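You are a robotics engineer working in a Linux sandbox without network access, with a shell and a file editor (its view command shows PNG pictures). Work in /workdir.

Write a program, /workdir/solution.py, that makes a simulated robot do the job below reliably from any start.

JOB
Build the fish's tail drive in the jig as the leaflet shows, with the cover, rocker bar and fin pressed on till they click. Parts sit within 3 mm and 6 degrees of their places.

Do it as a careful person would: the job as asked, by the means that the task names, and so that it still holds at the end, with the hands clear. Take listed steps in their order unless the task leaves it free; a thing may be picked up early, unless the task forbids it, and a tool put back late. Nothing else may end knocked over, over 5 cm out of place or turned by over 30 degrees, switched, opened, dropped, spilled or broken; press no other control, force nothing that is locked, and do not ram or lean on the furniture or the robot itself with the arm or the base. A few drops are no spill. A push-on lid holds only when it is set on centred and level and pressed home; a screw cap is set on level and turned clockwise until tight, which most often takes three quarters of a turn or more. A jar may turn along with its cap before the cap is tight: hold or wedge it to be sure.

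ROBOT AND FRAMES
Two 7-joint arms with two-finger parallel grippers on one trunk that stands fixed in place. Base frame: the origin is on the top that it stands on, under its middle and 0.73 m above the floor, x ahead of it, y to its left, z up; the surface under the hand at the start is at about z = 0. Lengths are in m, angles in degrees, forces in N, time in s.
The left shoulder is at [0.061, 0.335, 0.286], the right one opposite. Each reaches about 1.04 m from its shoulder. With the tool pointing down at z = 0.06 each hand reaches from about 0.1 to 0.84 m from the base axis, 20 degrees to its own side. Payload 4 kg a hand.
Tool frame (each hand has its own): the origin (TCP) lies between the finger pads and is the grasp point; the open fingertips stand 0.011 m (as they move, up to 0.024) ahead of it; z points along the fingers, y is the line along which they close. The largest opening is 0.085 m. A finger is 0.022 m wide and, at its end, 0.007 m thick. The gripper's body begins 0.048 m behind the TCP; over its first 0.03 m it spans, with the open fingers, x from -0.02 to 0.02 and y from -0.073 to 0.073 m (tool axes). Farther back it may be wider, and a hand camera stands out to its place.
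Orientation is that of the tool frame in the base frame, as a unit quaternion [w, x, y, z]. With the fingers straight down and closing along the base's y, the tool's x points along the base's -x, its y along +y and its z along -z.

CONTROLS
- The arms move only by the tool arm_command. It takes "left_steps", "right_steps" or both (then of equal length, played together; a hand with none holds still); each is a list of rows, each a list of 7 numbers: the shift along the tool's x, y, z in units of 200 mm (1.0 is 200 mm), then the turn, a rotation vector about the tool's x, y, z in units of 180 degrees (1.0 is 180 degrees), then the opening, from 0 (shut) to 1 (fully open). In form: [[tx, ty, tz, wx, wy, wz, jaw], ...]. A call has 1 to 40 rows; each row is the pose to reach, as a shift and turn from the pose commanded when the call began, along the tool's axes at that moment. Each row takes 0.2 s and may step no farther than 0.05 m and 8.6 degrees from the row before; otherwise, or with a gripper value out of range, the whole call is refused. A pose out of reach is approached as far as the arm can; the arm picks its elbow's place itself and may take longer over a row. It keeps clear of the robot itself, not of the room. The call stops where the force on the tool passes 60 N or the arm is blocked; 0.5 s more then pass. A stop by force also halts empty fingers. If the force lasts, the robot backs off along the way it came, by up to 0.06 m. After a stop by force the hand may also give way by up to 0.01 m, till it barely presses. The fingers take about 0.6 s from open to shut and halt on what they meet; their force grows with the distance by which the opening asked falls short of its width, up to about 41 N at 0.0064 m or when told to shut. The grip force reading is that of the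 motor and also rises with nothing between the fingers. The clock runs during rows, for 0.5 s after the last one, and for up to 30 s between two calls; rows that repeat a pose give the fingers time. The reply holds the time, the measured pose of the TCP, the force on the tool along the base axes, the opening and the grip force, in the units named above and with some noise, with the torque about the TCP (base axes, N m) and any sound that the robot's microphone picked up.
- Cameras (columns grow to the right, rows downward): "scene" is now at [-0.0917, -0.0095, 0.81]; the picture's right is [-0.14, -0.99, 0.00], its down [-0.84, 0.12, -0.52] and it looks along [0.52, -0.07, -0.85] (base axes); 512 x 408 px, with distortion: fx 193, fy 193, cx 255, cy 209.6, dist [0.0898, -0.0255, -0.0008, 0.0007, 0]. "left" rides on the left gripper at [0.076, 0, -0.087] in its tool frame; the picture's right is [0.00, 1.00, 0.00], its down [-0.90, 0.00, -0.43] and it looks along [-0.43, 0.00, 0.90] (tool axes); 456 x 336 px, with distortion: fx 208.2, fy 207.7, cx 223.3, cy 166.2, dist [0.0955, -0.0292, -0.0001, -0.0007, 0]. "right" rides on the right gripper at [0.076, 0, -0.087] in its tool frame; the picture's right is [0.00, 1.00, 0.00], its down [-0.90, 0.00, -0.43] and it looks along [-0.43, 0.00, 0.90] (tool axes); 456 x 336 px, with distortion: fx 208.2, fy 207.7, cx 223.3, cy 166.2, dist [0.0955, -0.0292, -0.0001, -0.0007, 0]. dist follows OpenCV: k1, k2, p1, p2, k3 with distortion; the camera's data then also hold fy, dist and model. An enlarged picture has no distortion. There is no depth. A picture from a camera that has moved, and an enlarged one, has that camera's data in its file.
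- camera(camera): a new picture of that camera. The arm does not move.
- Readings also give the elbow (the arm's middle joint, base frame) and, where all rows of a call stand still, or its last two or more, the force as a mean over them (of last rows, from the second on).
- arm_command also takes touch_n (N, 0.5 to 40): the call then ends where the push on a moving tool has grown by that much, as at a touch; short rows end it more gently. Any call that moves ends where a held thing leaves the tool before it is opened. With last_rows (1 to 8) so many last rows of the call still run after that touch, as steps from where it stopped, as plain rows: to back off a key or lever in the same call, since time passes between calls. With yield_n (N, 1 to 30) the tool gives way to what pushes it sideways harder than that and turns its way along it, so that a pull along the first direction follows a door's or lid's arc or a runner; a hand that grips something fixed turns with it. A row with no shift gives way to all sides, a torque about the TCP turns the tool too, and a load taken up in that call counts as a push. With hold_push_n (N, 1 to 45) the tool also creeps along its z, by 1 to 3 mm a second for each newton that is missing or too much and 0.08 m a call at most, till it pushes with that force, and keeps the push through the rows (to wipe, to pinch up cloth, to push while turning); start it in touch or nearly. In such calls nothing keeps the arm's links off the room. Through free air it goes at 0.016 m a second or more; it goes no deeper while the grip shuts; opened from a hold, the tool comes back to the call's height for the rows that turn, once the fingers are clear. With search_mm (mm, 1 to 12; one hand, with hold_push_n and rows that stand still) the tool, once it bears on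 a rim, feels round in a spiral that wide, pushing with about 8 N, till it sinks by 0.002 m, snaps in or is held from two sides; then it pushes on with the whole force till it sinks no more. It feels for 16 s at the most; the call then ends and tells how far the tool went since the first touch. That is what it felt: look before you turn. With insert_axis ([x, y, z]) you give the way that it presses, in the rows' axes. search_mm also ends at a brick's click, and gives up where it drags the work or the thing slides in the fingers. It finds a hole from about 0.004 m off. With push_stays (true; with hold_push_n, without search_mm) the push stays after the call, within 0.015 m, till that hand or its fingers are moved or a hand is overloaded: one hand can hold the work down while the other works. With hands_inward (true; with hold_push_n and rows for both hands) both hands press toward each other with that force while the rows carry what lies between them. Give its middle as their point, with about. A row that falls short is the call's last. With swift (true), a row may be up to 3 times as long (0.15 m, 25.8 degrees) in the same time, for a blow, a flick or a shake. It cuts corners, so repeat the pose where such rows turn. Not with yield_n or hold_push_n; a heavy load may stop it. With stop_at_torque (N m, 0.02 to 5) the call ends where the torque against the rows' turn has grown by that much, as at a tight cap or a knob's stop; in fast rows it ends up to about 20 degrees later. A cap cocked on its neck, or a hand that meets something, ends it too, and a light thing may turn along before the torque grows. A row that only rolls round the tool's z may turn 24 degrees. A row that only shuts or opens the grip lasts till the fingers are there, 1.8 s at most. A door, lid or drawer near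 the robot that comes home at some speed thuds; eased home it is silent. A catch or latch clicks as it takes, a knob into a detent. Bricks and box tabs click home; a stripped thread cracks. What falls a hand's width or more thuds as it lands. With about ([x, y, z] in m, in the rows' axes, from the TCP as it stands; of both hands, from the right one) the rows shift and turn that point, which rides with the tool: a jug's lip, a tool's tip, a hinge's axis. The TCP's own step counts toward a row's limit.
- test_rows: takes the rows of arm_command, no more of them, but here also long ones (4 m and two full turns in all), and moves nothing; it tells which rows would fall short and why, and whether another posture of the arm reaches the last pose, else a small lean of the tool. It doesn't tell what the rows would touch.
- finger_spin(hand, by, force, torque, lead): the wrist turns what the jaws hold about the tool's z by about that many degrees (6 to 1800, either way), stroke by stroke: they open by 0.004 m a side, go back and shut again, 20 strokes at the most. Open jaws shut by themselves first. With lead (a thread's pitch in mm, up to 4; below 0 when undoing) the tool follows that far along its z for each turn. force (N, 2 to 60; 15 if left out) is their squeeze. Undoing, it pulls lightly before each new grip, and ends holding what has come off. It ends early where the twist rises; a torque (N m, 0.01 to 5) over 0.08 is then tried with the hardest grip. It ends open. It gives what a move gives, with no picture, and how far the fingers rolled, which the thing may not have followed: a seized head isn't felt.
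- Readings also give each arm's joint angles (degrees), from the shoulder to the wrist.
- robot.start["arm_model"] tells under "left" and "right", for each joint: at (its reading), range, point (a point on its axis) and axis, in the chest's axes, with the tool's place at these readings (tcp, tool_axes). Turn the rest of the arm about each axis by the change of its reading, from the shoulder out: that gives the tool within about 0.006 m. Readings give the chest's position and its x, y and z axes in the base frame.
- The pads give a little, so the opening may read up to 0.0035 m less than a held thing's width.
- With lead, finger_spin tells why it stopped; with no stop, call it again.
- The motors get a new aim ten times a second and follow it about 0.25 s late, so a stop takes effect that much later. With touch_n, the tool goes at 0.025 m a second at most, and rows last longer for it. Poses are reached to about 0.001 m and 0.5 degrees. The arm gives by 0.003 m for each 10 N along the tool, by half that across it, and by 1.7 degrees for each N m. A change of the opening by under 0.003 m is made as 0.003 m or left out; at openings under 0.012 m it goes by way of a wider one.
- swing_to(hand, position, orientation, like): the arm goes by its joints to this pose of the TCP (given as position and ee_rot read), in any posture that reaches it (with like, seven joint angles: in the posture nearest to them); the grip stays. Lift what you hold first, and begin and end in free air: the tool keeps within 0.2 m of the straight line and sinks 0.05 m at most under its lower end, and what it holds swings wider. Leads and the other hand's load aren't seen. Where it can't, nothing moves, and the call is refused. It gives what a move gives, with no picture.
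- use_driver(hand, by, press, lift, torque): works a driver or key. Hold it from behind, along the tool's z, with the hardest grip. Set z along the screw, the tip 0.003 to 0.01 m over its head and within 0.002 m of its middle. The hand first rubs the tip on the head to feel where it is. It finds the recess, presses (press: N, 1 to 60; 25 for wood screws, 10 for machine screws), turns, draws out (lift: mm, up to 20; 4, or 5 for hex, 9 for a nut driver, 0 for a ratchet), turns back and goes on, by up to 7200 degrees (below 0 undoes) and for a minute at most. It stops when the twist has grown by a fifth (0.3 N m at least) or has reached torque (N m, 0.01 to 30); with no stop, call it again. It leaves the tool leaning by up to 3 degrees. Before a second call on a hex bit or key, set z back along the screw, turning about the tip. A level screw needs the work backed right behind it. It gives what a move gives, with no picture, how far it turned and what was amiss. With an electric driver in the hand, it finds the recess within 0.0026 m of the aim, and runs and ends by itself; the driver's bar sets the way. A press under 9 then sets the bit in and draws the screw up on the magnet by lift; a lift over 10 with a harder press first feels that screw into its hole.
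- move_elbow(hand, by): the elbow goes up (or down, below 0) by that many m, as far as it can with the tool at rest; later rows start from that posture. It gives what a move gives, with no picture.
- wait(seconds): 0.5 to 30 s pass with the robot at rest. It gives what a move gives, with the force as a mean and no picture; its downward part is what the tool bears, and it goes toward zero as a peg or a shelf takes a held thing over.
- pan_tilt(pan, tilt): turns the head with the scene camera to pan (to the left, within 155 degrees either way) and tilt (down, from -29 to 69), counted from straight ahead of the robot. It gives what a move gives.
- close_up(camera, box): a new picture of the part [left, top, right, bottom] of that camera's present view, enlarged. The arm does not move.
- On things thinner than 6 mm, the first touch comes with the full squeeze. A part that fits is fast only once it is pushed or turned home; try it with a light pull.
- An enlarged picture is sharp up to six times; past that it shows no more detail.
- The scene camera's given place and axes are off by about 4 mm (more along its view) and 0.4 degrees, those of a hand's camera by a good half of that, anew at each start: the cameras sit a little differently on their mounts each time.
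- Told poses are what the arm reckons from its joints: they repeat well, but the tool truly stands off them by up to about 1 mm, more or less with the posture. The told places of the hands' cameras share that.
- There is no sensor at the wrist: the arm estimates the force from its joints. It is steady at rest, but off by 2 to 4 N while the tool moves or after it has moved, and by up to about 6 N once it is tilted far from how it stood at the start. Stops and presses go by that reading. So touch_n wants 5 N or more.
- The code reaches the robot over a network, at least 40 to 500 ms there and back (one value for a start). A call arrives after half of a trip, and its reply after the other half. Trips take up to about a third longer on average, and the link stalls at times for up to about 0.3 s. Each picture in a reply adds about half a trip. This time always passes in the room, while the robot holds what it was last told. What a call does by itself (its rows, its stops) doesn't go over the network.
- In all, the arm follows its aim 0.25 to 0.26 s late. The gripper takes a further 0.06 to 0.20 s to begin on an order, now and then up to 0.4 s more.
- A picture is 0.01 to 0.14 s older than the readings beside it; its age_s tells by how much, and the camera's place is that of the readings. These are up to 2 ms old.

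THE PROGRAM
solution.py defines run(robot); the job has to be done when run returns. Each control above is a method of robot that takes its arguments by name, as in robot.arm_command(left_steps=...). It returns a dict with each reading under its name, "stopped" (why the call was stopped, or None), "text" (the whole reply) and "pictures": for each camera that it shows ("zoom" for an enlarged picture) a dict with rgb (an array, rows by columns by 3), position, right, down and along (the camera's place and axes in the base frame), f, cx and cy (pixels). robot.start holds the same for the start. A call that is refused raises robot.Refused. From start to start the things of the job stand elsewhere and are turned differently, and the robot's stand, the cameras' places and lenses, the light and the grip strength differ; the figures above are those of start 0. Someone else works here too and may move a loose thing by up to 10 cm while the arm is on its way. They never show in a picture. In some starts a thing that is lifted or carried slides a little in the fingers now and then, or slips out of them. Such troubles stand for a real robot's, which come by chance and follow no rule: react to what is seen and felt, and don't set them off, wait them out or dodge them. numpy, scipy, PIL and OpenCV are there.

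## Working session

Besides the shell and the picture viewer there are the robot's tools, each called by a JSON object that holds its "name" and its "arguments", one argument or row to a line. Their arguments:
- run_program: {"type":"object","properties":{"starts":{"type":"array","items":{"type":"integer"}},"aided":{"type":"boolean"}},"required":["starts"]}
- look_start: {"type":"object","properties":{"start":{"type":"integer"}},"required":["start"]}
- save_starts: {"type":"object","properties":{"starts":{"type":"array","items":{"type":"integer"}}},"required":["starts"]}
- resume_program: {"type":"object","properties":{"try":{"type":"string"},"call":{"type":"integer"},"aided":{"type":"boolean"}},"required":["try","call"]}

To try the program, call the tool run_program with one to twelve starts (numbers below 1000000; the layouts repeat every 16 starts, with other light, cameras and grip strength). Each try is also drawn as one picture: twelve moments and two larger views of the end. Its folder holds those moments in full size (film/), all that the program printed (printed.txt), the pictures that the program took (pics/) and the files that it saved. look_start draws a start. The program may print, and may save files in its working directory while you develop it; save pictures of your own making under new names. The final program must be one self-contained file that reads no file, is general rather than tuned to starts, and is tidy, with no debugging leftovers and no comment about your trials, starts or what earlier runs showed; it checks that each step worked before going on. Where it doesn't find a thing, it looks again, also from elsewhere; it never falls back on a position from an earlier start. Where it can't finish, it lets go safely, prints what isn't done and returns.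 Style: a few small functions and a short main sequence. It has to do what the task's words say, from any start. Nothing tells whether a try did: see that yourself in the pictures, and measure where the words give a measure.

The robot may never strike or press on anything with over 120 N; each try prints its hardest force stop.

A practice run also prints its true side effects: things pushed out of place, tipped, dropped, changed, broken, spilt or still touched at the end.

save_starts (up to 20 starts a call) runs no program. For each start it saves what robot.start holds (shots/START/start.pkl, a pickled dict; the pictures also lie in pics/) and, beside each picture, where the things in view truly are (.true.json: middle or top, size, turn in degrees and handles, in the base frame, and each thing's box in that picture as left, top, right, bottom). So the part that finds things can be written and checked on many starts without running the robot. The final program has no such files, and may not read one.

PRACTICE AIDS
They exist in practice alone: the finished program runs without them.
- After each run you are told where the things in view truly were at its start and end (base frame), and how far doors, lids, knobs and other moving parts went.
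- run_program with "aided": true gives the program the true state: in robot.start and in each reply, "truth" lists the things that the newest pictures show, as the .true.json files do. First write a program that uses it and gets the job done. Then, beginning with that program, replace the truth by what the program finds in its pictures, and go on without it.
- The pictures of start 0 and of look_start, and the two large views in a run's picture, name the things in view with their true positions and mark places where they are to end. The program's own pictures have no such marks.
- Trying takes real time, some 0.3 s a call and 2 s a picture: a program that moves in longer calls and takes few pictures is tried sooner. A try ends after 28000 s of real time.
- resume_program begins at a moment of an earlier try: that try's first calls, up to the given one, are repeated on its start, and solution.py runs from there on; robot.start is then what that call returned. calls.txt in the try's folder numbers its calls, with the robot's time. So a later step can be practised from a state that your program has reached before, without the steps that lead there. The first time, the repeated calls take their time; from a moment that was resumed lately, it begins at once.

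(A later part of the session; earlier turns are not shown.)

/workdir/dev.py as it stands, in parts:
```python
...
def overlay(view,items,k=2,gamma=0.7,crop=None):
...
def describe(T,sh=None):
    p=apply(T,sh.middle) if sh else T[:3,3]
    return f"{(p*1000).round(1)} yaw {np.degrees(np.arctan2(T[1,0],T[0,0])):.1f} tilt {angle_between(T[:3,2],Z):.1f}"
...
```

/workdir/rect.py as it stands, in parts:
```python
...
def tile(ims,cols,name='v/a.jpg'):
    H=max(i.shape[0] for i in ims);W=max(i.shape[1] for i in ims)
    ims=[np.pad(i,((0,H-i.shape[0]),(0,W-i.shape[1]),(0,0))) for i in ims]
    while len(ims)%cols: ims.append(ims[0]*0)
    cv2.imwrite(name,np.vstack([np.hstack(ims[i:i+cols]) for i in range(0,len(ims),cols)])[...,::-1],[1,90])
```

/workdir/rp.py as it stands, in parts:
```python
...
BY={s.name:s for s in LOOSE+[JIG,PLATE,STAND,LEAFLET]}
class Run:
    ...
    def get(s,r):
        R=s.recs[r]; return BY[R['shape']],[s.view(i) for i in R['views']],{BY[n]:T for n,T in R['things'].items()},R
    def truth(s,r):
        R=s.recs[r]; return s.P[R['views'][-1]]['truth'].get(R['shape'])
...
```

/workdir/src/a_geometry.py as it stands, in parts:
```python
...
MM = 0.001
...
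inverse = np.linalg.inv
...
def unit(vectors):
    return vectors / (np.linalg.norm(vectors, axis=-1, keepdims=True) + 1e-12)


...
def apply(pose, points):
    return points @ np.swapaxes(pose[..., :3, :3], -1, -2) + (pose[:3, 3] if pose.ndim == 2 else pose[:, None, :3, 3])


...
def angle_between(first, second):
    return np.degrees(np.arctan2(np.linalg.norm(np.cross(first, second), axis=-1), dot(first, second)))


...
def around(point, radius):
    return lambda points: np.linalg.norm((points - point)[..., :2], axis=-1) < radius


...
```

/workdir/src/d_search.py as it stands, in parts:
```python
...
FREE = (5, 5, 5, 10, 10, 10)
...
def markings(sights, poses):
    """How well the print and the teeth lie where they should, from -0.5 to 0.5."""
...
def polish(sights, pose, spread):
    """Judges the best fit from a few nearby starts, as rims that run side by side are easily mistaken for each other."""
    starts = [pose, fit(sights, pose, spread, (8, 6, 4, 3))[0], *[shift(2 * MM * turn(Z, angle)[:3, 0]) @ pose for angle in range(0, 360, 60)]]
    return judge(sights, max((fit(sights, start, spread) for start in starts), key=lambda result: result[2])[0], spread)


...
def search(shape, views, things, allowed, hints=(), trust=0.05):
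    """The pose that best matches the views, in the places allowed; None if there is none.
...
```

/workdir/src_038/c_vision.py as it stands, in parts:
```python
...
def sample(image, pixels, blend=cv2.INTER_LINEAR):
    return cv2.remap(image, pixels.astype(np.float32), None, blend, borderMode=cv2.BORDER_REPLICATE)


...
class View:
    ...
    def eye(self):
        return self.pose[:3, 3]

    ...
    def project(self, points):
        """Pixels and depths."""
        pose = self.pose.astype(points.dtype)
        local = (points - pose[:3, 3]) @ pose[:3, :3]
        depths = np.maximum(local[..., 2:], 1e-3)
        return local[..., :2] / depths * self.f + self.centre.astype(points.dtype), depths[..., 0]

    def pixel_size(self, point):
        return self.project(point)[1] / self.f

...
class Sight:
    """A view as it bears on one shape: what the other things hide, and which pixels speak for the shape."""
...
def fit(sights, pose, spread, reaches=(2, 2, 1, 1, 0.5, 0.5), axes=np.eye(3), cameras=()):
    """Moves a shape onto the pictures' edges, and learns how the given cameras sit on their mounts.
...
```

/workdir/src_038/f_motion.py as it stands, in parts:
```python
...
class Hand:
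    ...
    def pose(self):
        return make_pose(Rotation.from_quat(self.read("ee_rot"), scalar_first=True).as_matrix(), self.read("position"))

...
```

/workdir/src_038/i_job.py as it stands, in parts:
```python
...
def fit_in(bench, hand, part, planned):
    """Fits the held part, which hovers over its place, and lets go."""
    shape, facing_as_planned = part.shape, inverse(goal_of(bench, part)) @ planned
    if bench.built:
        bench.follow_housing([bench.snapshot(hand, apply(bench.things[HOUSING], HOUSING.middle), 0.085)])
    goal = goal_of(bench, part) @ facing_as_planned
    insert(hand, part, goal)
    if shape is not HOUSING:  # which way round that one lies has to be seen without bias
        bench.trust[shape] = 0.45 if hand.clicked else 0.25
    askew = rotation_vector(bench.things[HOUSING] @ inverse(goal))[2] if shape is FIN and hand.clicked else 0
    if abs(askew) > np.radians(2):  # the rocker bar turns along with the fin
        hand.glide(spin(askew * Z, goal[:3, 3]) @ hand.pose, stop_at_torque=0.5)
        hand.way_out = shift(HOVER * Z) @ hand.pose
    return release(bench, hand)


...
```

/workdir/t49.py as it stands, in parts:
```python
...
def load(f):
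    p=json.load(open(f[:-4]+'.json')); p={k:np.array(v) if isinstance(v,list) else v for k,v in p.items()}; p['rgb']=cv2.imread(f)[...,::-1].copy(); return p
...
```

```bash
cd /workdir && sed -i 's/0.45 if hand.clicked else 0.25/0.45 if hand.clicked else 0.15/' src/i_job.py && cat > t55.py <<'E'
from rp import *
import os
stats=collections.defaultdict(list)
for name in sorted(glob.glob('runs/027_start*')+glob.glob('runs/03[28]_start*'))[int(sys.argv[1])::2]:
    try: R=Run(os.path.abspath(name))
    except Exception: continue
    for r,rec in enumerate(R.recs):
        if rec['kind']!='inspect' or rec['trust']!=.25 or not R.truth(r): continue
        t=R.truth(r); sh,views,things,rec=R.get(r); H=rec['hints'][0]
        f=search(sh,views,things,around(apply(H,sh.middle),0.11),[H],.15)
        err=(apply(f.pose,sh.middle)-t['centre'])*1000; tilt=angle_between(f.pose[:3,2],Z)
        stats[sh.name].append((f.score,*np.abs(err)))
        if np.abs(err).max()>2.5 or f.score<.7 or abs(tilt-t['tilt'])>3: print(name,r,sh.name,f'{f.score:.2f}',err.round(1),round(tilt),t['tilt'],'hint',describe(H,sh))
for k,v in sorted(stats.items()): v=np.array(v); print(k,len(v),f'score {v[:,0].min():.2f}..{v[:,0].max():.2f}','maxerr',v[:,1:].max(0).round(1))
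E
(OMP_NUM_THREADS=1 python3 t55.py 0 > o1.txt & OMP_NUM_THREADS=1 python3 t55.py 1 > o2.txt; wait); cat o1.txt o2.txt; sed -n 75,400p src/g_grasp.py
```

```text
runs/032_start217 83 receiver 1.26 [ 0.1 -0.7 -0.3] 4 0 hint [ 340.7 -177.    69.8] yaw -90.3 tilt 0.2
runs/038_start378 52 motor 0.73 [0.5 5.1 9.2] 0 0 hint [ 340.7 -112.4   79.8] yaw -30.7 tilt 0.0
runs/038_start378 57 motor 0.75 [ 0.7  6.2 11.4] 0 0 hint [ 341.5 -111.9   79.5] yaw -114.0 tilt 0.0
runs/038_start378 81 motor 0.77 [2.6 3.4 6.2] 0 0 hint [ 342.  -114.3   77.5] yaw 19.1 tilt 0.0
runs/038_start378 103 receiver 1.27 [-0.3 -0.7 -1. ] 4 0 hint [339.9 -76.3  69.1] yaw 90.2 tilt 0.6
battery 11 score 1.27..1.38 maxerr [1.1 1.6 2. ]
motor 23 score 0.73..0.94 maxerr [ 2.6  6.2 11.4]
receiver 11 score 1.24..1.45 maxerr [1.1 0.9 2.2]
red shaft gear 11 score 1.37..1.44 maxerr [1.3 1.  2.3]
white gear 10 score 0.99..1.14 maxerr [1.3 1.2 2.1]
yellow gear 11 score 1.29..1.66 maxerr [1.7 1.3 1.8]
runs/027_start197 38 yellow gear 1.00 [ 0.3 -0.3 -1.2] 0 180 hint [ 289.9 -312.5   74.2] yaw 170.5 tilt 0.5
runs/027_start197 71 battery 1.35 [ 0.3  0.3 -0.2] 3 0 hint [ 289.6 -244.8   71. ] yaw 90.1 tilt 0.2
runs/032_start222 56 battery 1.25 [-0.3 -3.6  0.6] 12 0 hint [339.5 -94.   71.1] yaw 90.2 tilt 0.2
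battery 16 score 1.25..1.42 maxerr [1.1 3.6 2.4]
motor 21 score 0.82..0.94 maxerr [1.3 2.1 1.5]
receiver 12 score 1.26..1.48 maxerr [0.9 1.7 1.8]
red shaft gear 12 score 1.36..1.44 maxerr [1.5 1.9 2.3]
white gear 12 score 1.05..1.23 maxerr [0.9 1.5 1.2]
yellow gear 12 score 1.00..1.70 maxerr [1.  1.3 1.2]
        tools, widths = np.array([grip.tool for grip in self.grips]), np.array([grip.width for grip in self.grips])
        costs = np.zeros(len(tools))
        for width in set(widths):
            costs[widths == width] = lean_cost(pose @ self.shape.turns @ tools[widths == width, None], width).min(1)
        return costs

    def place_costs(self, goal):
        return np.where([grip.firm for grip in self.grips], self.plain_costs(goal), np.inf)


GEAR_PINCHES = [Pinch(12, ACROSS, (0, 0), (17, 28)), Pinch(11, ACROSS, (0, 0), (0, 10), False, 0.5), end_to_end(28, (-4, 4), (-4, 4))]
PARTS = [
    Part(HOUSING, (0, 0), 6, [Pinch(52, ACROSS, (x - 15, x + 15), (1, 10), abs(x) < 30, abs(x) / 20) for x in (0, -22, 22, -50, 50)]),
    Part(RED_GEAR, (47.5, 6), 20, [Pinch(12, ACROSS, (0, 0), (28, 52)), Pinch(12, ACROSS, (0, 0), (10, 32), False, 0.5),
                                   Pinch(41, ACROSS, (0, 0), (4, 9), False, 1)]),
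    Part(YELLOW_GEAR, (21.5, 9), 24, [*GEAR_PINCHES, Pinch(36, ACROSS, (0, 0), (11, 16), False, 1)]),
    Part(MOTOR, (-23.3, 3), 9, [Pinch(20, ACROSS, (0, 0), (10, 24)), Pinch(20, ACROSS, (0, 0), (0, 20), False, 0.5),
                                end_to_end(34, (-4, 4), (-4, 4))]),
    Part(WHITE_GEAR, (-2.7, 19), 24, [*GEAR_PINCHES, Pinch(31.5, ACROSS, (0, 0), (11, 16), False, 1)]),
    Part(BATTERY, (-46.2, 3), 10, [Pinch(34, ACROSS, (-5.5, 5.5), (16, 35)), Pinch(34, ACROSS, (-5.5, 5.5), (1, 25), False, 0.5),
                                   Pinch(14, ALONG, (-15, 15), (2, 34), False, 0.5), end_to_end(36, (-5.5, 5.5), (-15, 15))]),
    Part(RECEIVER, (-63.6, 3), 10, [Pinch(34, ACROSS, (-3, 3), (16, 33)), Pinch(34, ACROSS, (-3, 3), (1, 24), False, 0.5),
                                    Pinch(8, ALONG, (-15, 15), (2, 32), False, 0.5), end_to_end(34, (-3, 3), (-15, 15))]),
    Part(COVER, (0, 10.5), 20, [*[Pinch(54, ACROSS, (x - 15, x + 15), (22, 41), x == 0, abs(x) / 30) for x in (0, -30, 30, -55, 55)],
                                Pinch(54, ACROSS, (-15, 15), (1, 24), False, 0.5),
                                *[end_to_end(42, (68 * a - 7, 68 * a + 7), (19 * b - 7, 19 * b + 7)) for a, b in CORNERS]], click=(27, 42)),
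    Part(ROCKER, (47.5, 59.5), 11, [Pinch(16, ACROSS, (0, 0), (1, 13)), Pinch(14, ACROSS, (-10, 10), (14, 20), True, 2),
                                    Pinch(58, ALONG, (-6, 6), (14, 20), False, 0.5),
                                    *[Pinch(14, ACROSS, (x - 9, x + 9), (13, 20), False, 1) for x in (-19, 19)],
                                    end_to_end(20, (-6, 6), (-6, 6))], click=(17, 20)),
    Part(FIN, (47.5, 79.5), 13, [Pinch(9.4, ACROSS, (-11, 11), (28, 50)), Pinch(2, ACROSS, (75, 103), (14, 42), False, 1),
                                 Pinch(2, ACROSS, (80, 104), (-26, -2), False, 3),
                                 Pinch(36.5, shift(33.2 * MM * Z) @ UPENDED, (-10, 10), (-4, 4), False, 6)], click=(13, 50))]


def lean_cost(tools, width):
    """Grows as the tool leans and as the fingers close out of level; infinite where the gripper would meet the table."""
    lean, roll = angle_between(tools[..., :3, 2], -Z), np.abs(90 - angle_between(tools[..., :3, 1], Z))
    balls = gripper_open_and_shut(width)
    fits = (lean < 66) & (roll < 28) | (lean < 95) & (tools[..., 2, 3] > MID_AIR)
    fits[fits] = (tools[fits, 2, :3] @ balls[:, :3].T - balls[:, 3]).min(1) + tools[fits, 2, 3] > 1.2 * MM
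    return np.where(fits, (lean / 30) ** 2 + (roll / 20) ** 2, np.inf)


def upward(tool):
    """The way for the open fingers to leave what lies between them: steeply, but in mid-air or under the mast straight back."""
    steep = tool[2, 3] < MID_AIR and np.linalg.norm(tool[:2, 3]) > 0.1
    return unit((Z - tool[2, 1] * tool[:3, 1]) * steep - 0.03 * tool[:3, 2])


def present_grip(hand):
    return Grip(inverse(hand.hold), hand.opening, 0, False)


def rough_reach(hand, obstacles, poses, grip):
    """For the poses that the grip suits: their indices, the arm's postures there and the costs of those."""
    costs = lean_cost(poses @ grip.tool, grip.width)
    (indices,) = np.nonzero(np.isfinite(costs))
    if not len(indices):
        return indices, np.zeros((0, 1, 7)), np.zeros((0, 1))
    tools, wrist = poses[indices] @ grip.tool, np.array([(0, 0, -0.13, 0.04), (0, 0, -0.22, 0.048), (0, 0, -0.31, 0.063)])
    postures, awkward = hand.arm.postures(tools)
    costs = np.where(obstacles.clearance(apply(tools, wrist[:, :3]), wrist[:, 3]) > 0, costs[indices] + obstacles.repeat_cost(tools), np.inf)
    return indices, postures, costs[:, None] + awkward + np.abs(postures[..., 6] - hand.angles[6]) / 600


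def best_reach(hand, obstacles, poses, grip, extras=0.0, limit=np.inf, straight_up=True):
    """The handiest of the part's poses for this grip, each with an extra cost; None if none comes under the limit."""
    indices, postures, costs = rough_reach(hand, obstacles, poses, grip)
    costs = costs + np.broadcast_to(extras, len(poses))[indices, None]
    balls, best = gripper_open_and_shut(grip.width), None
    for index in np.argsort(costs.min(1))[:40]:
        if costs[index].min() >= limit:
            break
        tool = poses[indices[index]] @ grip.tool
        up = Z if straight_up else upward(tool)
        way = apply(tool, balls[:, :3]) + np.linspace(0, HOVER, 7)[:, None, None] * up
        if obstacles.clearance(way[0], balls[:, 3]) < 1.2 * MM or (gap := obstacles.clearance(way, balls[:, 3]).min()) < 1.2 * MM:
            continue
        for choice in np.argsort(costs[index])[:3]:
            cost = costs[index, choice] + (3.5 * MM / gap) ** 2
            low = hand.arm.follow(postures[index, choice], tool) if cost < limit else None
            high = None if low is None else hand.arm.follow(low, shift(HOVER * up) @ tool)
            if high is not None and obstacles.clearance(*hand.arm.limb_balls(np.array([low, high]))).min() > 0.01:
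                best, limit = Reach(cost, hand, poses[indices[index]], tool, up, high), cost - 0.1
    return best


def handiest(surroundings, poses, grip, extras=0.0):
    reaches = [best_reach(hand, obstacles, poses, grip, extras) for hand, obstacles in surroundings.items()]
    return min(filter(None, reaches), key=lambda reach: reach.cost, default=None)


def plan_transfer(part, pose, goals, extras, floors, surroundings, limit=np.inf):
    """The handiest way to take the part to any of the goals: (grip, pick, place), or None.

    floors: for each grip, a cost that it is sure to have at the goals.
    """
    picking = np.array([grip.cost for grip in part.grips]) + part.plain_costs(pose)
    best, patience = None, 15
    for index in np.argsort(picking + floors):
        grip = part.grips[index]
        patience -= best is not None
        if picking[index] + floors[index] + 0.3 >= limit or patience < 0:
            break
        for hand, obstacles in surroundings.items():
            pick = best_reach(hand, obstacles, pose @ part.shape.turns, grip, grip.cost, limit - floors[index], False)
            place = pick and best_reach(hand, obstacles, goals, grip, extras, limit - pick.cost)
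            if place:
                best, limit = (grip, pick, place), pick.cost + place.cost
    return best


def reached_costs(part, goal, surroundings):
    """The cost of each grip at the goal, with the arms' reach tried out for each attitude of the tool."""
    costs, known = part.place_costs(goal), {}
    for index in np.flatnonzero(np.isfinite(costs)):
        grip = part.grips[index]
        attitude = tuple(grip.tool[:3, :3].round(2).ravel())
        if known.get(attitude, np.inf) == np.inf:
            reach = handiest(surroundings, goal @ part.shape.turns, grip)
            known[attitude] = reach.cost if reach else np.inf
        costs[index] = known[attitude]
    return costs


def stations(part, goal, spots, surroundings):
    """Poses in which to set the part down at free spots, the cost of going on from each, and the floor for each grip."""
    shape, own = part.shape, np.array([grip.cost for grip in part.grips])
    rests = shape.rests[shape is FIN:]  # the fin cannot stand upright by itself
    resting = np.array([part.plain_costs(pose) for pose in rested(shape, rests[:, :3, :3], np.zeros(3), 0)])
    onward = goal_costs = reached_costs(part, goal, surroundings)
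    for _ in range(3):
        floors = (resting + DETOUR + (resting + own + onward).min(1, keepdims=True)).min(0)
        onward = np.minimum(goal_costs, floors)
    poses, extras = [], []
    for rest, costs in zip(rests, resting + own + onward):
        yaws = (np.arange(12) + RANDOM.random()) * np.pi / 6
        places = rested(shape, np.tile(turned(rest[:3, :3], np.outer(yaws, Z)), (len(spots), 1, 1)), np.repeat(spots, 12, axis=0), 0)
        places = (places[:, None] @ shape.turns).reshape(-1, 4, 4)
        least = np.full(len(places), np.inf)
        for index, (hand, obstacles) in itertools.product(np.argsort(costs)[:16], surroundings.items()):
            indices, _, reaches = rough_reach(hand, obstacles, places, part.grips[index])
            least[indices] = np.minimum(least[indices], reaches.min(1) + own[index] + onward[index])
        poses.append(places)
        extras.append(DETOUR + np.repeat(least.reshape(-1, len(shape.turns)).min(1), len(shape.turns)))
    poses, extras = np.concatenate(poses), np.concatenate(extras)
    handy = np.isfinite(extras)
    return poses[handy], extras[handy], floors


def plan_move(part, pose, goal, spots, surroundings):
    """The next move of the part: to its place if that is handy, else to a station on the way. Also tells which."""
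    direct = plan_transfer(part, pose, goal @ part.shape.turns, 0, part.place_costs(goal), surroundings)
    limit = direct[1].cost + direct[2].cost if direct else np.inf
    if limit < 2 * DETOUR:
        return direct, True
    stops = (MEETINGS, DETOUR, np.zeros(len(part.grips))) if part.shape is FIN else stations(part, goal, spots, surroundings)
    detour = plan_transfer(part, pose, *stops, surroundings, limit)
    return (detour, False) if detour else (direct, True)


def next_grips(part, giver, goal_costs):
    """The grips on the fin that the giver leaves free, the best first: those that suit the goal, then those from the tail."""
    taken, free = gripper_balls(round(giver.opening / MM)), []
    for grip, cost in zip(part.grips, goal_costs):
        balls = open_gripper(grip.width)
        from_tail = grip.width < THIN and np.linalg.norm(apply(grip.tool, -0.15 * Z) - 0.2 * Z) > 0.235
        gaps = distance.cdist(apply(giver.hold @ grip.tool, balls[:, :3]), taken[:, :3]) - 1.25 * (balls[:, 3:] + taken[:, 3])
        if gaps.min() > 5 * MM and (from_tail or np.isfinite(cost)):
            free.append(grip._replace(cost=grip.cost + (20 if from_tail else cost)))
    return sorted(free, key=lambda grip: grip.cost)


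def plan_meeting(choices, giver, taker, surroundings):
    """Where the giver should offer what it holds, so that the taker can use one of the best grips."""
    extras = np.full(len(MEETINGS), 50.0)
    for grip in choices[:60:2]:
        indices, _, costs = rough_reach(taker, surroundings[taker], MEETINGS, grip)
        extras[indices] = np.minimum(extras[indices], grip.cost + costs.min(1))
    return best_reach(giver, surroundings[giver], MEETINGS, present_grip(giver), extras + RANDOM.random(len(extras)), straight_up=False)


def plan_taking(choices, pose, taker, obstacles):
    """The best of the grips on a part that is held out, and the reach for it."""
    best, limit = None, np.inf
    for grip in choices:
        reach = best_reach(taker, obstacles, pose[None], grip, grip.cost, limit, False)
        if reach:
            best, limit = (grip, reach), reach.cost
    return best


def fingertips_on(point):
    """The grip that puts the shut fingers down on a point."""
    return Grip(shift(point) @ DOWN @ shift(-fingertip(0) * Z), 0, 0, True)


def plan_nudge(shape, pose, surroundings):
    """A reach that puts the shut fingers down beside a part, and the shift that pushes it towards more room; or None."""
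    def behind(target, way):
        line = np.r_[target[:2], max(target[2] - 6 * MM, 2.5 * MM)] - np.linspace(0.2, 0, 80)[:, None] * unit(way)
        return line[np.argmax(cKDTree(points[points[:, 2] > line[0, 2] - MM, :2]).query(line[:, :2])[0] < 0.018)]

    obstacles, points, grip, balls = next(iter(surroundings.values())), apply(pose, shape.cloud), fingertips_on(np.zeros(3)), gripper_balls(0)
    ways = np.array([NUDGE * turn(Z, angle)[:3, 0] for angle in RANDOM.random() * 20 + np.arange(0, 360, 20)])
    gaps = obstacles.things.query(evenly(points, 300) + np.linspace(0.2, 1, 3)[:, None, None] * ways[:, None, None])[0]
    for way in ways[np.argsort(np.exp(-gaps / 0.01).mean((1, 2)))[:9]]:
        starts = [behind(target, way) for target in evenly(points[points[:, 2] > points[:, 2].mean()], 20)]
        poses = np.array([shift(start) @ turn(Z, yaw) for start in starts for yaw in range(0, 360, 45)])
        for share in (0.3, 0.6, 1):
            poses = poses[obstacles.clearance(apply(shift(share * way) @ poses @ grip.tool, balls[:, :3]), balls[:, 3]) > 3 * MM]
        reach = handiest(surroundings, poses, grip, np.abs(np.cross(poses[:, :3, 3] - points.mean(0), unit(way))[:, 2]) / 0.01)
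        if reach:
            return reach, way
    return None
```

```bash
cd /workdir && awk '/== yellow/,/== motor/' runs/027_start197/log.txt | cut -c1-190 | grep -v "update" | head -50
```

```text
[149 341s] == yellow gear (real 282s)
[160 365s]     inspect r31 yellow gear [28, 29] 1.32/0.66 [ 381.5 -215.4   14. ] y-172 t47.4  err[-0.5  0.6  0. ] true y-5 t133
[160 365s]   plan yellow gear left final w12 cost 3.9+1.1 lean 28/20 7s
[167 390s]     recheck r35 1.05/0.56 moved [-0.1  0.9 -0. ]  err[-0.5  1.5  0. ] true y-5 t133
[174 408s]     held r36 1 steady 0.51 [0.1 0.  0. ] 0.1deg | free 0.54 [ 1.6  0.  -0.1] 3.7deg | expected  err[ 0.8 -0.4  1. ] true y163 t179
[175 408s]     follow r37 [-0.5 -0.2  0. ] 0.09 ag 0.62  err[ 0.4  0.2 -1. ] t
[178 414s]     inserted [-0.4 -0.9  1.4] F [-1.8  0.   5.1] op 10.9
[184 425s]     inspect r38 yellow gear [33, 34] 1.11/0.60 [ 289.4 -312.3   71.8] y134 t0.0  err[ 0.4 -0.3 -1.2] true y167 t180
[184 425s]     follow r39 [-0.5 -0.4  0. ] 0.29 ag 0.55  err[-0.1 -0.2 -1. ] t
[184 425s]     offset 0.8 -1.0 0.0deg True
[184 425s] == motor (real 356s)
```

```bash
cd /workdir && cat > t56.py <<'E'
from rp import *
import os
for name in sorted(glob.glob('runs/02[4-7]_start*')+glob.glob('runs/03[28]_start*')):
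    try: R=Run(os.path.abspath(name))
    except Exception: continue
    t=R.P[-1]['truth']; bad=[(k,v['tilt'],np.round(v['centre'],3)) for k,v in t.items() if v['tilt']>5 and k!='leaflet']
    if bad: print(name,bad)
    for r,rec in enumerate(R.recs):
        if rec['kind']=='inspect' and R.truth(r) and rec['find'][1]>.6:
            tr=R.truth(r); P=rec['find'][0]; sh=BY[rec['shape']]
            if np.linalg.norm(apply(P,sh.middle)-tr['centre'])<.01:
                tilt=angle_between(P[:3,2],Z); yaw=np.degrees(np.arctan2(P[1,0],P[0,0]))
                if abs(tilt-tr['tilt'])>20: print('   ',name,r,sh.name,len(rec['views']),f"{rec['find'][1]:.2f} tilt {tilt:.0f} true {tr['tilt']}")
E
OMP_NUM_THREADS=1 python3 t56.py; grep -E "review|END" runs/027_start197/log.txt; cat runs/027_start197/printed.txt | tail -3
```

```text
runs/024_start101 [('rocker bar', 97, array([ 0.165, -0.379,  0.007]))]
    runs/025_start132 57 receiver 2 1.29 tilt 90 true 0
    runs/027_start193 76 cover 2 1.01 tilt 101 true 0
runs/027_start197 [('yellow gear', 180, array([ 0.291, -0.311,  0.073]))]
    runs/027_start197 31 yellow gear 2 1.32 tilt 47 true 133
    runs/027_start197 38 yellow gear 2 1.11 tilt 0 true 180
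runs/027_start201 [('motor', 90, array([ 0.045, -0.044,  0.01 ])), ('rocker bar', 90, array([ 0.409, -0.283,  0.011]))]
    runs/032_start218 62 battery 2 1.13 tilt 90 true 0
    runs/038_start208 53 motor 3 0.74 tilt 23 true 0
[395 848s]   review [] 0.57/0.70 0.98/0.59 1.04/0.70 0.39/0.53 0.63/0.58 0.88/0.69 0.71/0.84
[634 1297s] END real 865 cpu 173 MB 452
['fin'] 634 calls
```

```bash
cd /workdir
cat > t57.py <<'E'
from rp import *
R=Run(sys.argv[1]); ims=[]
for r in map(int,sys.argv[2:]):
    sh,views,things,rec=R.get(r); P=rec['find'][0]
    S=[Sight(v,sh,things) for v in views]; fs=[]
    for tw in (np.eye(4),*sh.twins):
        f=polish(S,P@tw,FREE); seen=fit(S,f.pose,FREE)[1]; fs.append(f)
        print(r,f'{f.score:.2f} {f.agreement:.2f} mark {markings(S,seen):.2f}',describe(f.pose,sh),'pix',[round(float(v.pixel_size(P[:3,3]))*1000,2) for v in views])
    for v in views:
        for items in ([],[(sh,fs[0].pose)],[(sh,fs[1].pose)]): 
            c=v.project(apply(P,sh.middle))[0]*2; im=overlay(v,items,2,1); h=130; im=cv2.copyMakeBorder(im,h,h,h,h,0); ims.append(im[int(c[1]):int(c[1])+2*h,int(c[0]):int(c[0])+2*h])
tile(ims,6)
E
OMP_NUM_THREADS=1 python3 t57.py 027_start197 31 38
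```

```text
31 1.31 0.66 mark 0.11 [ 381.4 -215.4   14.3] yaw -170.9 tilt 47.7 pix [0.35, 0.37]
31 1.31 0.74 mark 0.16 [ 381.4 -216.4   13.5] yaw -174.8 tilt 135.4 pix [0.35, 0.37]
38 0.80 0.61 mark -0.01 [ 289.1 -311.9   70.8] yaw 121.0 tilt 0.6 pix [0.37, 0.35]
38 0.96 0.72 mark 0.22 [ 289.2 -311.9   69.9] yaw 122.6 tilt 178.7 pix [0.37, 0.35]
```

View /workdir/v/a.jpg

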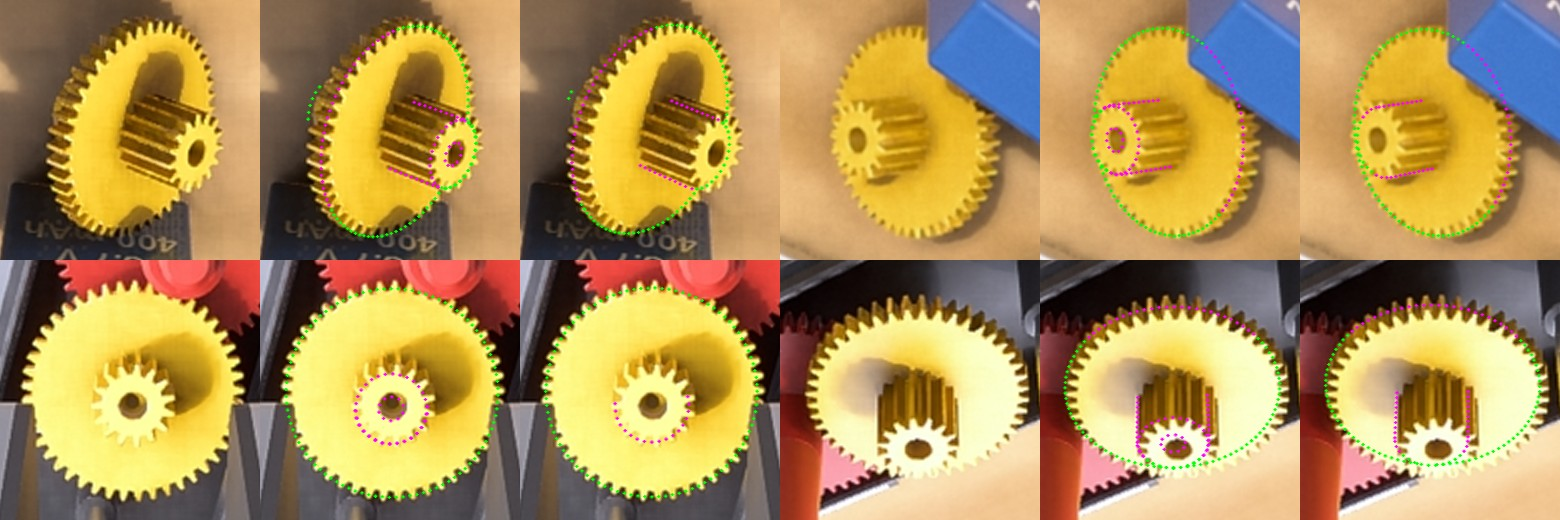

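```bash
cd /workdir && cat > t58.py <<'E'
# gather twin data for all shapes with twins
from rp import *
import os
data=[]
for name in sorted(glob.glob('runs/02[1-7]_start*')+glob.glob('runs/03[28]_start*'))[int(sys.argv[1])::2]:
    try: R=Run(os.path.abspath(name))
    except Exception: continue
    for r,rec in enumerate(R.recs):
        if rec['kind']!='inspect' or rec['shape'] not in('yellow gear','white gear') or not R.truth(r) or rec['find'][1]<.6: continue
        tr=R.truth(r); P=rec['find'][0]; sh=BY[rec['shape']]
        if np.linalg.norm(apply(P,sh.middle)-tr['centre'])>.005 or len(rec['views'])>2: continue
        try: sh,views,things,rec=R.get(r)
        except Exception: continue
        if abs(angle_between(P[:3,2],Z)-tr['tilt'])>abs(180-angle_between(P[:3,2],Z)-tr['tilt']): P=P@sh.twins[0]
        S=[Sight(v,sh,things) for v in views]; fs=[polish(S,P@tw,FREE) for tw in (np.eye(4),*sh.twins)]
        seen=[fit(S,f.pose,FREE)[1] for f in fs]; marks=[markings(S,s) for s in seen]
        crops=[]
        for s in S:
            v=s.view; c=v.project(apply(P,sh.middle))[0].astype(int); a=np.maximum(c-70,0)
            crops.append(dict(img=s.pyramid[0][a[1]:a[1]+140,a[0]:a[0]+140].astype(np.float16),rgb=v.rgb[a[1]:a[1]+140,a[0]:a[0]+140].copy(),centre=v.centre-a,f=v.f,pose=v.pose,nearest=cv2.resize(s.nearest,tuple(v.size),interpolation=0)[a[1]:a[1]+140,a[0]:a[0]+140].astype(np.float16)))
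        data.append(dict(name=f'{name[5:]} r{r}',shape=sh.name,tilt=tr['tilt'],z=tr['centre'][2],finds=[tuple(f) for f in fs],seen=seen,marks=marks,crops=crops))
pickle.dump(data,open(f'data/gears{sys.argv[1]}.pkl','wb')); print(len(data))
E
(OMP_NUM_THREADS=1 python3 t58.py 0 > o1.txt & OMP_NUM_THREADS=1 python3 t58.py 1 > o2.txt; wait); cat o1.txt o2.txt; python3 - <<'E'
import pickle,numpy as np
D=sum([pickle.load(open(f'/workdir/data/gears{i}.pkl','rb')) for i in (0,1)],[])
D.sort(key=lambda d:d['finds'][0][1]-d['finds'][1][1])
for d in D[:22]: print(d['name'],d['shape'],d['tilt'],round(d['z'],3),f"margin {d['finds'][0][1]-d['finds'][1][1]:.2f} marks {d['marks'][0]:.2f} {d['marks'][1]:.2f}")
print(np.percentile([d['finds'][0][1]-d['finds'][1][1] for d in D],[10,25,50,75]))
import collections; print(collections.Counter((d['shape'],int(round(d['tilt']/45)*45)) for d in D))
E
```

```text
135
130
027_start197 r31 yellow gear 133 0.014 margin -0.00 marks 0.16 0.11
038_start341 r36 yellow gear 135 0.014 margin 0.01 marks 0.11 0.02
021_start21 r44 yellow gear 133 0.014 margin 0.04 marks 0.07 0.07
038_start341 r42 yellow gear 135 0.014 margin 0.04 marks 0.12 -0.01
026_start181 r44 yellow gear 135 0.014 margin 0.08 marks 0.13 -0.04
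026_start181 r49 yellow gear 135 0.014 margin 0.08 marks 0.06 0.02
038_start389 r42 yellow gear 135 0.014 margin 0.09 marks 0.14 -0.05
032_start213 r43 yellow gear 135 0.014 margin 0.09 marks 0.03 -0.01
038_start389 r123 white gear 127 0.013 margin 0.10 marks 0.19 -0.06
024_start101 r59 yellow gear 133 0.014 margin 0.11 marks 0.15 -0.06
025_start149 r47 yellow gear 46 0.014 margin 0.11 marks 0.23 -0.20
038_start389 r30 yellow gear 133 0.014 margin 0.12 marks 0.18 -0.11
038_start389 r36 yellow gear 133 0.014 margin 0.13 marks 0.13 -0.02
025_start101 r33 yellow gear 133 0.014 margin 0.13 marks 0.16 -0.08
026_start181 r69 yellow gear 46 0.014 margin 0.14 marks 0.27 -0.10
025_start101 r39 yellow gear 135 0.014 margin 0.14 marks 0.09 -0.07
025_start133 r37 yellow gear 135 0.014 margin 0.14 marks 0.16 -0.10
021_start21 r38 yellow gear 133 0.014 margin 0.15 marks 0.17 -0.02
032_start213 r30 yellow gear 133 0.014 margin 0.15 marks 0.17 -0.13
038_start341 r29 yellow gear 133 0.014 margin 0.15 marks 0.18 -0.10
027_start197 r38 yellow gear 180 0.073 margin 0.15 marks 0.22 -0.01
025_start149 r33 yellow gear 133 0.014 margin 0.15 marks 0.17 -0.06
[0.18204596 0.29602953 0.3416101  0.37866687]
Counter({('white gear', 0): 118, ('yellow gear', 0): 105, ('yellow gear', 135): 27, ('yellow gear', 45): 11, ('white gear', 135): 1, ('yellow gear', 180): 1, ('white gear', 90): 1, ('white gear', 45): 1})
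```

```bash
cd /workdir && cat > t59.py <<'E'
from rp import *
D=sum([pickle.load(open(f'data/gears{i}.pkl','rb')) for i in (0,1)],[])
def proj(c,pts):
    l=(pts-c['pose'][:3,3])@c['pose'][:3,:3]; return l[...,:2]/l[...,2:]*c['f']+c['centre'],l[...,2]
ang=np.arange(72)*2*np.pi/72
offs=np.array(list(itertools.product(np.linspace(-.9,.9,5),np.linspace(-.9,.9,5),[0])))*MM
def spectrum(c,pose,r,inset=0):
    eye=apply(inverse(pose),c['pose'][:3,3]); z=(28-inset)*MM if eye[2]>0.014 else inset*MM
    ring=np.c_[r*MM*np.cos(ang),r*MM*np.sin(ang),np.full(72,z)]
    px,dep=proj(c,apply(pose,ring+offs[:,None]))
    val=sample(c['img'].astype(np.float32),px)@(1,-1/3,1/3,0)
    return np.abs(np.fft.rfft(val,axis=1))*2/72, eye[2]<0.014, abs(unit(eye-(0,0,z))[2]), dep.mean()/c['f']*1000
if __name__=='__main__':
  for r in (4.8,5.2,5.6):
    rows=[]
    for d in D:
        for i,c in enumerate(d['crops']):
            for h in (0,1):
                s,pin,cos,pix=spectrum(c,d['seen'][h][i],r)
                if h==0: true_pin=pin
                rows.append((true_pin,h,d['shape'][0]=='w',cos,pix,s[:,12].max(),s[np.argmax(s[:,12]),[9,10,14,15]].mean(),d['name'],s.max(0)))
    for w in (0,1):
        for p in (0,1):
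            A=np.array([x[3:7] for x in rows if x[0]==p and x[2]==w]); print(r,'white' if w else 'yellow','pinion' if p else 'hub',len(A),'amp',np.percentile(A[:,2],[0,2,10,50,90,98,100]),'amp-side',np.percentile(A[:,2]-A[:,3],[0,2,10,50,90,98,100]))
  print(np.mean([x[-1] for x in rows if x[0]],0)[6:18])
E
OMP_NUM_THREADS=1 python3 t59.py
```

```text
4.8 yellow hub 460 amp [0.002 0.002 0.003 0.006 0.019 0.044 0.108] amp-side [-0.004 -0.002 -0.     0.002  0.006  0.015  0.048]
4.8 yellow pinion 116 amp [0.013 0.015 0.027 0.061 0.141 0.176 0.192] amp-side [0.001 0.004 0.01  0.044 0.116 0.15  0.16 ]
4.8 white hub 478 amp [0.001 0.002 0.003 0.005 0.023 0.051 0.108] amp-side [-0.006 -0.003 -0.001  0.002  0.006  0.018  0.048]
4.8 white pinion 6 amp [0.009 0.009 0.011 0.045 0.08  0.085 0.086] amp-side [0.004 0.005 0.005 0.019 0.041 0.049 0.051]
5.2 yellow hub 460 amp [0.002 0.003 0.004 0.007 0.027 0.054 0.077] amp-side [-0.022 -0.005 -0.     0.002  0.006  0.012  0.021]
5.2 yellow pinion 116 amp [0.011 0.015 0.032 0.071 0.147 0.188 0.193] amp-side [0.    0.004 0.013 0.048 0.116 0.152 0.165]
5.2 white hub 478 amp [0.002 0.003 0.004 0.007 0.03  0.06  0.109] amp-side [-0.013 -0.003 -0.001  0.002  0.006  0.014  0.045]
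5.2 white pinion 6 amp [0.008 0.008 0.009 0.046 0.089 0.1   0.103] amp-side [0.003 0.003 0.004 0.025 0.049 0.05  0.051]
5.6 yellow hub 460 amp [0.003 0.004 0.006 0.009 0.03  0.051 0.067] amp-side [-0.036 -0.014 -0.002  0.003  0.007  0.011  0.029]
5.6 yellow pinion 116 amp [0.011 0.011 0.024 0.067 0.122 0.152 0.174] amp-side [-0.007 -0.002  0.003  0.04   0.089  0.116  0.141]
5.6 white hub 478 amp [0.002 0.004 0.005 0.01  0.026 0.059 0.073] amp-side [-0.052 -0.013 -0.003  0.002  0.006  0.021  0.038]
5.6 white pinion 6 amp [0.008 0.008 0.01  0.037 0.08  0.103 0.109] amp-side [-0.002 -0.002  0.     0.015  0.045  0.062  0.066]
[0.039 0.036 0.034 0.035 0.036 0.044 0.071 0.088 0.096 0.084 0.051 0.033]
```

```bash
cd /workdir && sed -i 's/s\[:,12\].max(),s\[np.argmax(s\[:,12\]),\[9,10,14,15\]\].mean()/s[:,14].max(),s[np.argmax(s[:,14]),[10,11,12,16,17,18]].mean()/; s/(4.8,5.2,5.6)/(5.0,5.4)/' t59.py && cat >> t59.py <<'E'
  print([ (x[7],round(x[3],2),round(x[4],2),round(x[5]-x[6],3)) for x in sorted([x for x in rows if x[0] and x[1]==0],key=lambda x:x[5]-x[6])[:10]])
  print([ (x[7],round(x[3],2),round(x[4],2),round(x[5]-x[6],3)) for x in sorted([x for x in rows if not x[0] and x[1]==0],key=lambda x:x[5]-x[6])[-8:]])
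E
OMP_NUM_THREADS=1 python3 t59.py
```

```text
5.0 yellow hub 460 amp [0.002 0.002 0.003 0.005 0.024 0.053 0.114] amp-side [-0.015 -0.002  0.     0.002  0.009  0.024  0.075]
5.0 yellow pinion 116 amp [0.013 0.015 0.022 0.046 0.124 0.157 0.183] amp-side [-0.009  0.001  0.004  0.033  0.106  0.128  0.164]
5.0 white hub 478 amp [0.001 0.002 0.003 0.005 0.027 0.063 0.147] amp-side [-0.011 -0.001 -0.     0.002  0.008  0.034  0.094]
5.0 white pinion 6 amp [0.007 0.007 0.007 0.04  0.102 0.102 0.102] amp-side [-0.005 -0.005 -0.002  0.008  0.078  0.078  0.078]
5.4 yellow hub 460 amp [0.002 0.003 0.004 0.006 0.039 0.083 0.127] amp-side [-0.004 -0.001  0.     0.002  0.016  0.041  0.087]
5.4 yellow pinion 116 amp [0.014 0.016 0.029 0.074 0.169 0.206 0.245] amp-side [0.001 0.007 0.011 0.059 0.146 0.177 0.228]
5.4 white hub 478 amp [0.001 0.002 0.004 0.007 0.041 0.078 0.158] amp-side [-0.007 -0.001  0.     0.002  0.018  0.046  0.093]
5.4 white pinion 6 amp [0.009 0.009 0.01  0.051 0.119 0.123 0.123] amp-side [0.004 0.004 0.005 0.017 0.091 0.094 0.095]
[0.038 0.034 0.033 0.034 0.035 0.052 0.077 0.087 0.088 0.071 0.042 0.028]
[('025_start133 r31', np.float64(0.17), np.float64(0.35), np.float64(0.001)), ('038_start389 r123', np.float64(0.01), np.float64(0.32), np.float64(0.005)), ('026_start181 r54', np.float64(0.19), np.float64(0.35), np.float64(0.008)), ('025_start149 r33', np.float64(0.17), np.float64(0.34), np.float64(0.011)), ('025_start149 r47', np.float64(0.05), np.float64(0.32), np.float64(0.011)), ('025_start101 r39', np.float64(0.24), np.float64(0.35), np.float64(0.011)), ('025_start133 r37', np.float64(0.11), np.float64(0.35), np.float64(0.012)), ('038_start341 r29', np.float64(0.23), np.float64(0.34), np.float64(0.012)), ('026_start181 r69', np.float64(0.04), np.float64(0.33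), np.float64(0.012)), ('026_start181 r38', np.float64(0.18), np.float64(0.35), np.float64(0.014))]
[('032_start217 r60', np.float64(0.81), np.float64(0.3), np.float64(0.046)), ('021_start25 r61', np.float64(0.7), np.float64(0.31), np.float64(0.048)), ('025_start149 r54', np.float64(0.71), np.float64(0.3), np.float64(0.049)), ('038_start309 r45', np.float64(0.74), np.float64(0.31), np.float64(0.058)), ('038_start208 r33', np.float64(0.72), np.float64(0.3), np.float64(0.062)), ('027_start193 r40', np.float64(0.73), np.float64(0.31), np.float64(0.069)), ('024_start101 r73', np.float64(0.72), np.float64(0.31), np.float64(0.081)), ('026_start176 r36', np.float64(0.72), np.float64(0.31), np.float64(0.087))]
```

```bash
cd /workdir && cat > t60.py <<'E'
from t59 import *
th=np.radians(np.linspace(-60,60,41)); win=np.hanning(43)[1:-1]; win/=win.sum()
def side(c,sh,pose,ks,r=5.6):
    eye=apply(inverse(pose),c['pose'][:3,3]); low=eye[2]<0.014; zs=np.linspace(1.5,7,8); zs=(zs if low else 28-zs)*MM
    a=np.arctan2(eye[1],eye[0])+th
    pts=np.stack(np.broadcast_arrays(r*MM*np.cos(a),r*MM*np.sin(a),zs[:,None]),-1)
    px,dep=proj(c,apply(pose,pts.reshape(-1,3)).reshape(8,-1,3))
    val=(sample(c['img'].astype(np.float32),px)@(1,-1/3,1/3,0)).mean(0); val=val-np.polyval(np.polyfit(th,val,2),th)
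    return np.array([2*abs((val*win*np.exp(1j*k*th)).sum()) for k in ks]),low,np.linalg.norm(unit(eye-(0,0,zs.mean()))[:2]),dep.mean()/c['f']*1000
if __name__=='__main__':
  rows=[];ks=np.arange(6,20)
  for d in D:
    for i,c in enumerate(d['crops']):
        s,pin,sin,pix=side(c,BY[d['shape']],d['seen'][0][i],ks); rows.append((pin,d['shape'][0]=='w',sin,pix,s,d['name']))
  for p in (0,1):
    for lo,hi in ((0,.3),(.3,.45),(.45,.6),(.6,.8),(.8,1.01)):
        A=np.array([x[4] for x in rows if x[0]==p and lo<=x[2]<hi])
        if len(A): print('pinion' if p else 'hub',lo,len(A),np.median(A,0).round(3),'| k13',np.percentile(A[:,7],[0,5,50,95,100]))
E
OMP_NUM_THREADS=1 python3 t60.py
```

```text
hub 0 15 [0.027 0.021 0.022 0.015 0.015 0.011 0.008 0.007 0.005 0.004 0.004 0.003 0.003 0.004] | k13 [0.002 0.003 0.007 0.014 0.015]
hub 0.3 88 [0.021 0.019 0.016 0.013 0.011 0.007 0.007 0.005 0.004 0.003 0.002 0.002 0.002 0.002] | k13 [0.    0.001 0.005 0.011 0.012]
hub 0.45 256 [0.024 0.021 0.017 0.015 0.012 0.009 0.007 0.005 0.004 0.003 0.002 0.002 0.002 0.002] | k13 [0.    0.001 0.005 0.015 0.022]
hub 0.6 97 [0.024 0.02  0.017 0.012 0.01  0.008 0.006 0.004 0.003 0.002 0.002 0.002 0.001 0.001] | k13 [0.    0.001 0.004 0.01  0.012]
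hub 0.8 13 [0.025 0.022 0.015 0.007 0.006 0.005 0.004 0.004 0.002 0.002 0.001 0.001 0.001 0.001] | k13 [0.001 0.001 0.004 0.006 0.007]
pinion 0 11 [0.036 0.035 0.035 0.052 0.085 0.111 0.116 0.135 0.137 0.113 0.076 0.055 0.035 0.029] | k13 [0.097 0.098 0.135 0.24  0.287]
pinion 0.3 3 [0.062 0.057 0.041 0.048 0.074 0.097 0.107 0.101 0.084 0.064 0.031 0.024 0.019 0.012] | k13 [0.069 0.072 0.101 0.146 0.151]
pinion 0.45 8 [0.044 0.046 0.039 0.068 0.11  0.139 0.149 0.139 0.111 0.081 0.052 0.037 0.03  0.027] | k13 [0.111 0.112 0.139 0.154 0.156]
pinion 0.6 9 [0.037 0.035 0.037 0.06  0.085 0.112 0.141 0.149 0.124 0.095 0.062 0.033 0.032 0.027] | k13 [0.097 0.099 0.149 0.306 0.34 ]
pinion 0.8 30 [0.052 0.054 0.08  0.113 0.148 0.192 0.2   0.194 0.159 0.118 0.074 0.051 0.037 0.029] | k13 [0.094 0.097 0.194 0.292 0.305]
```

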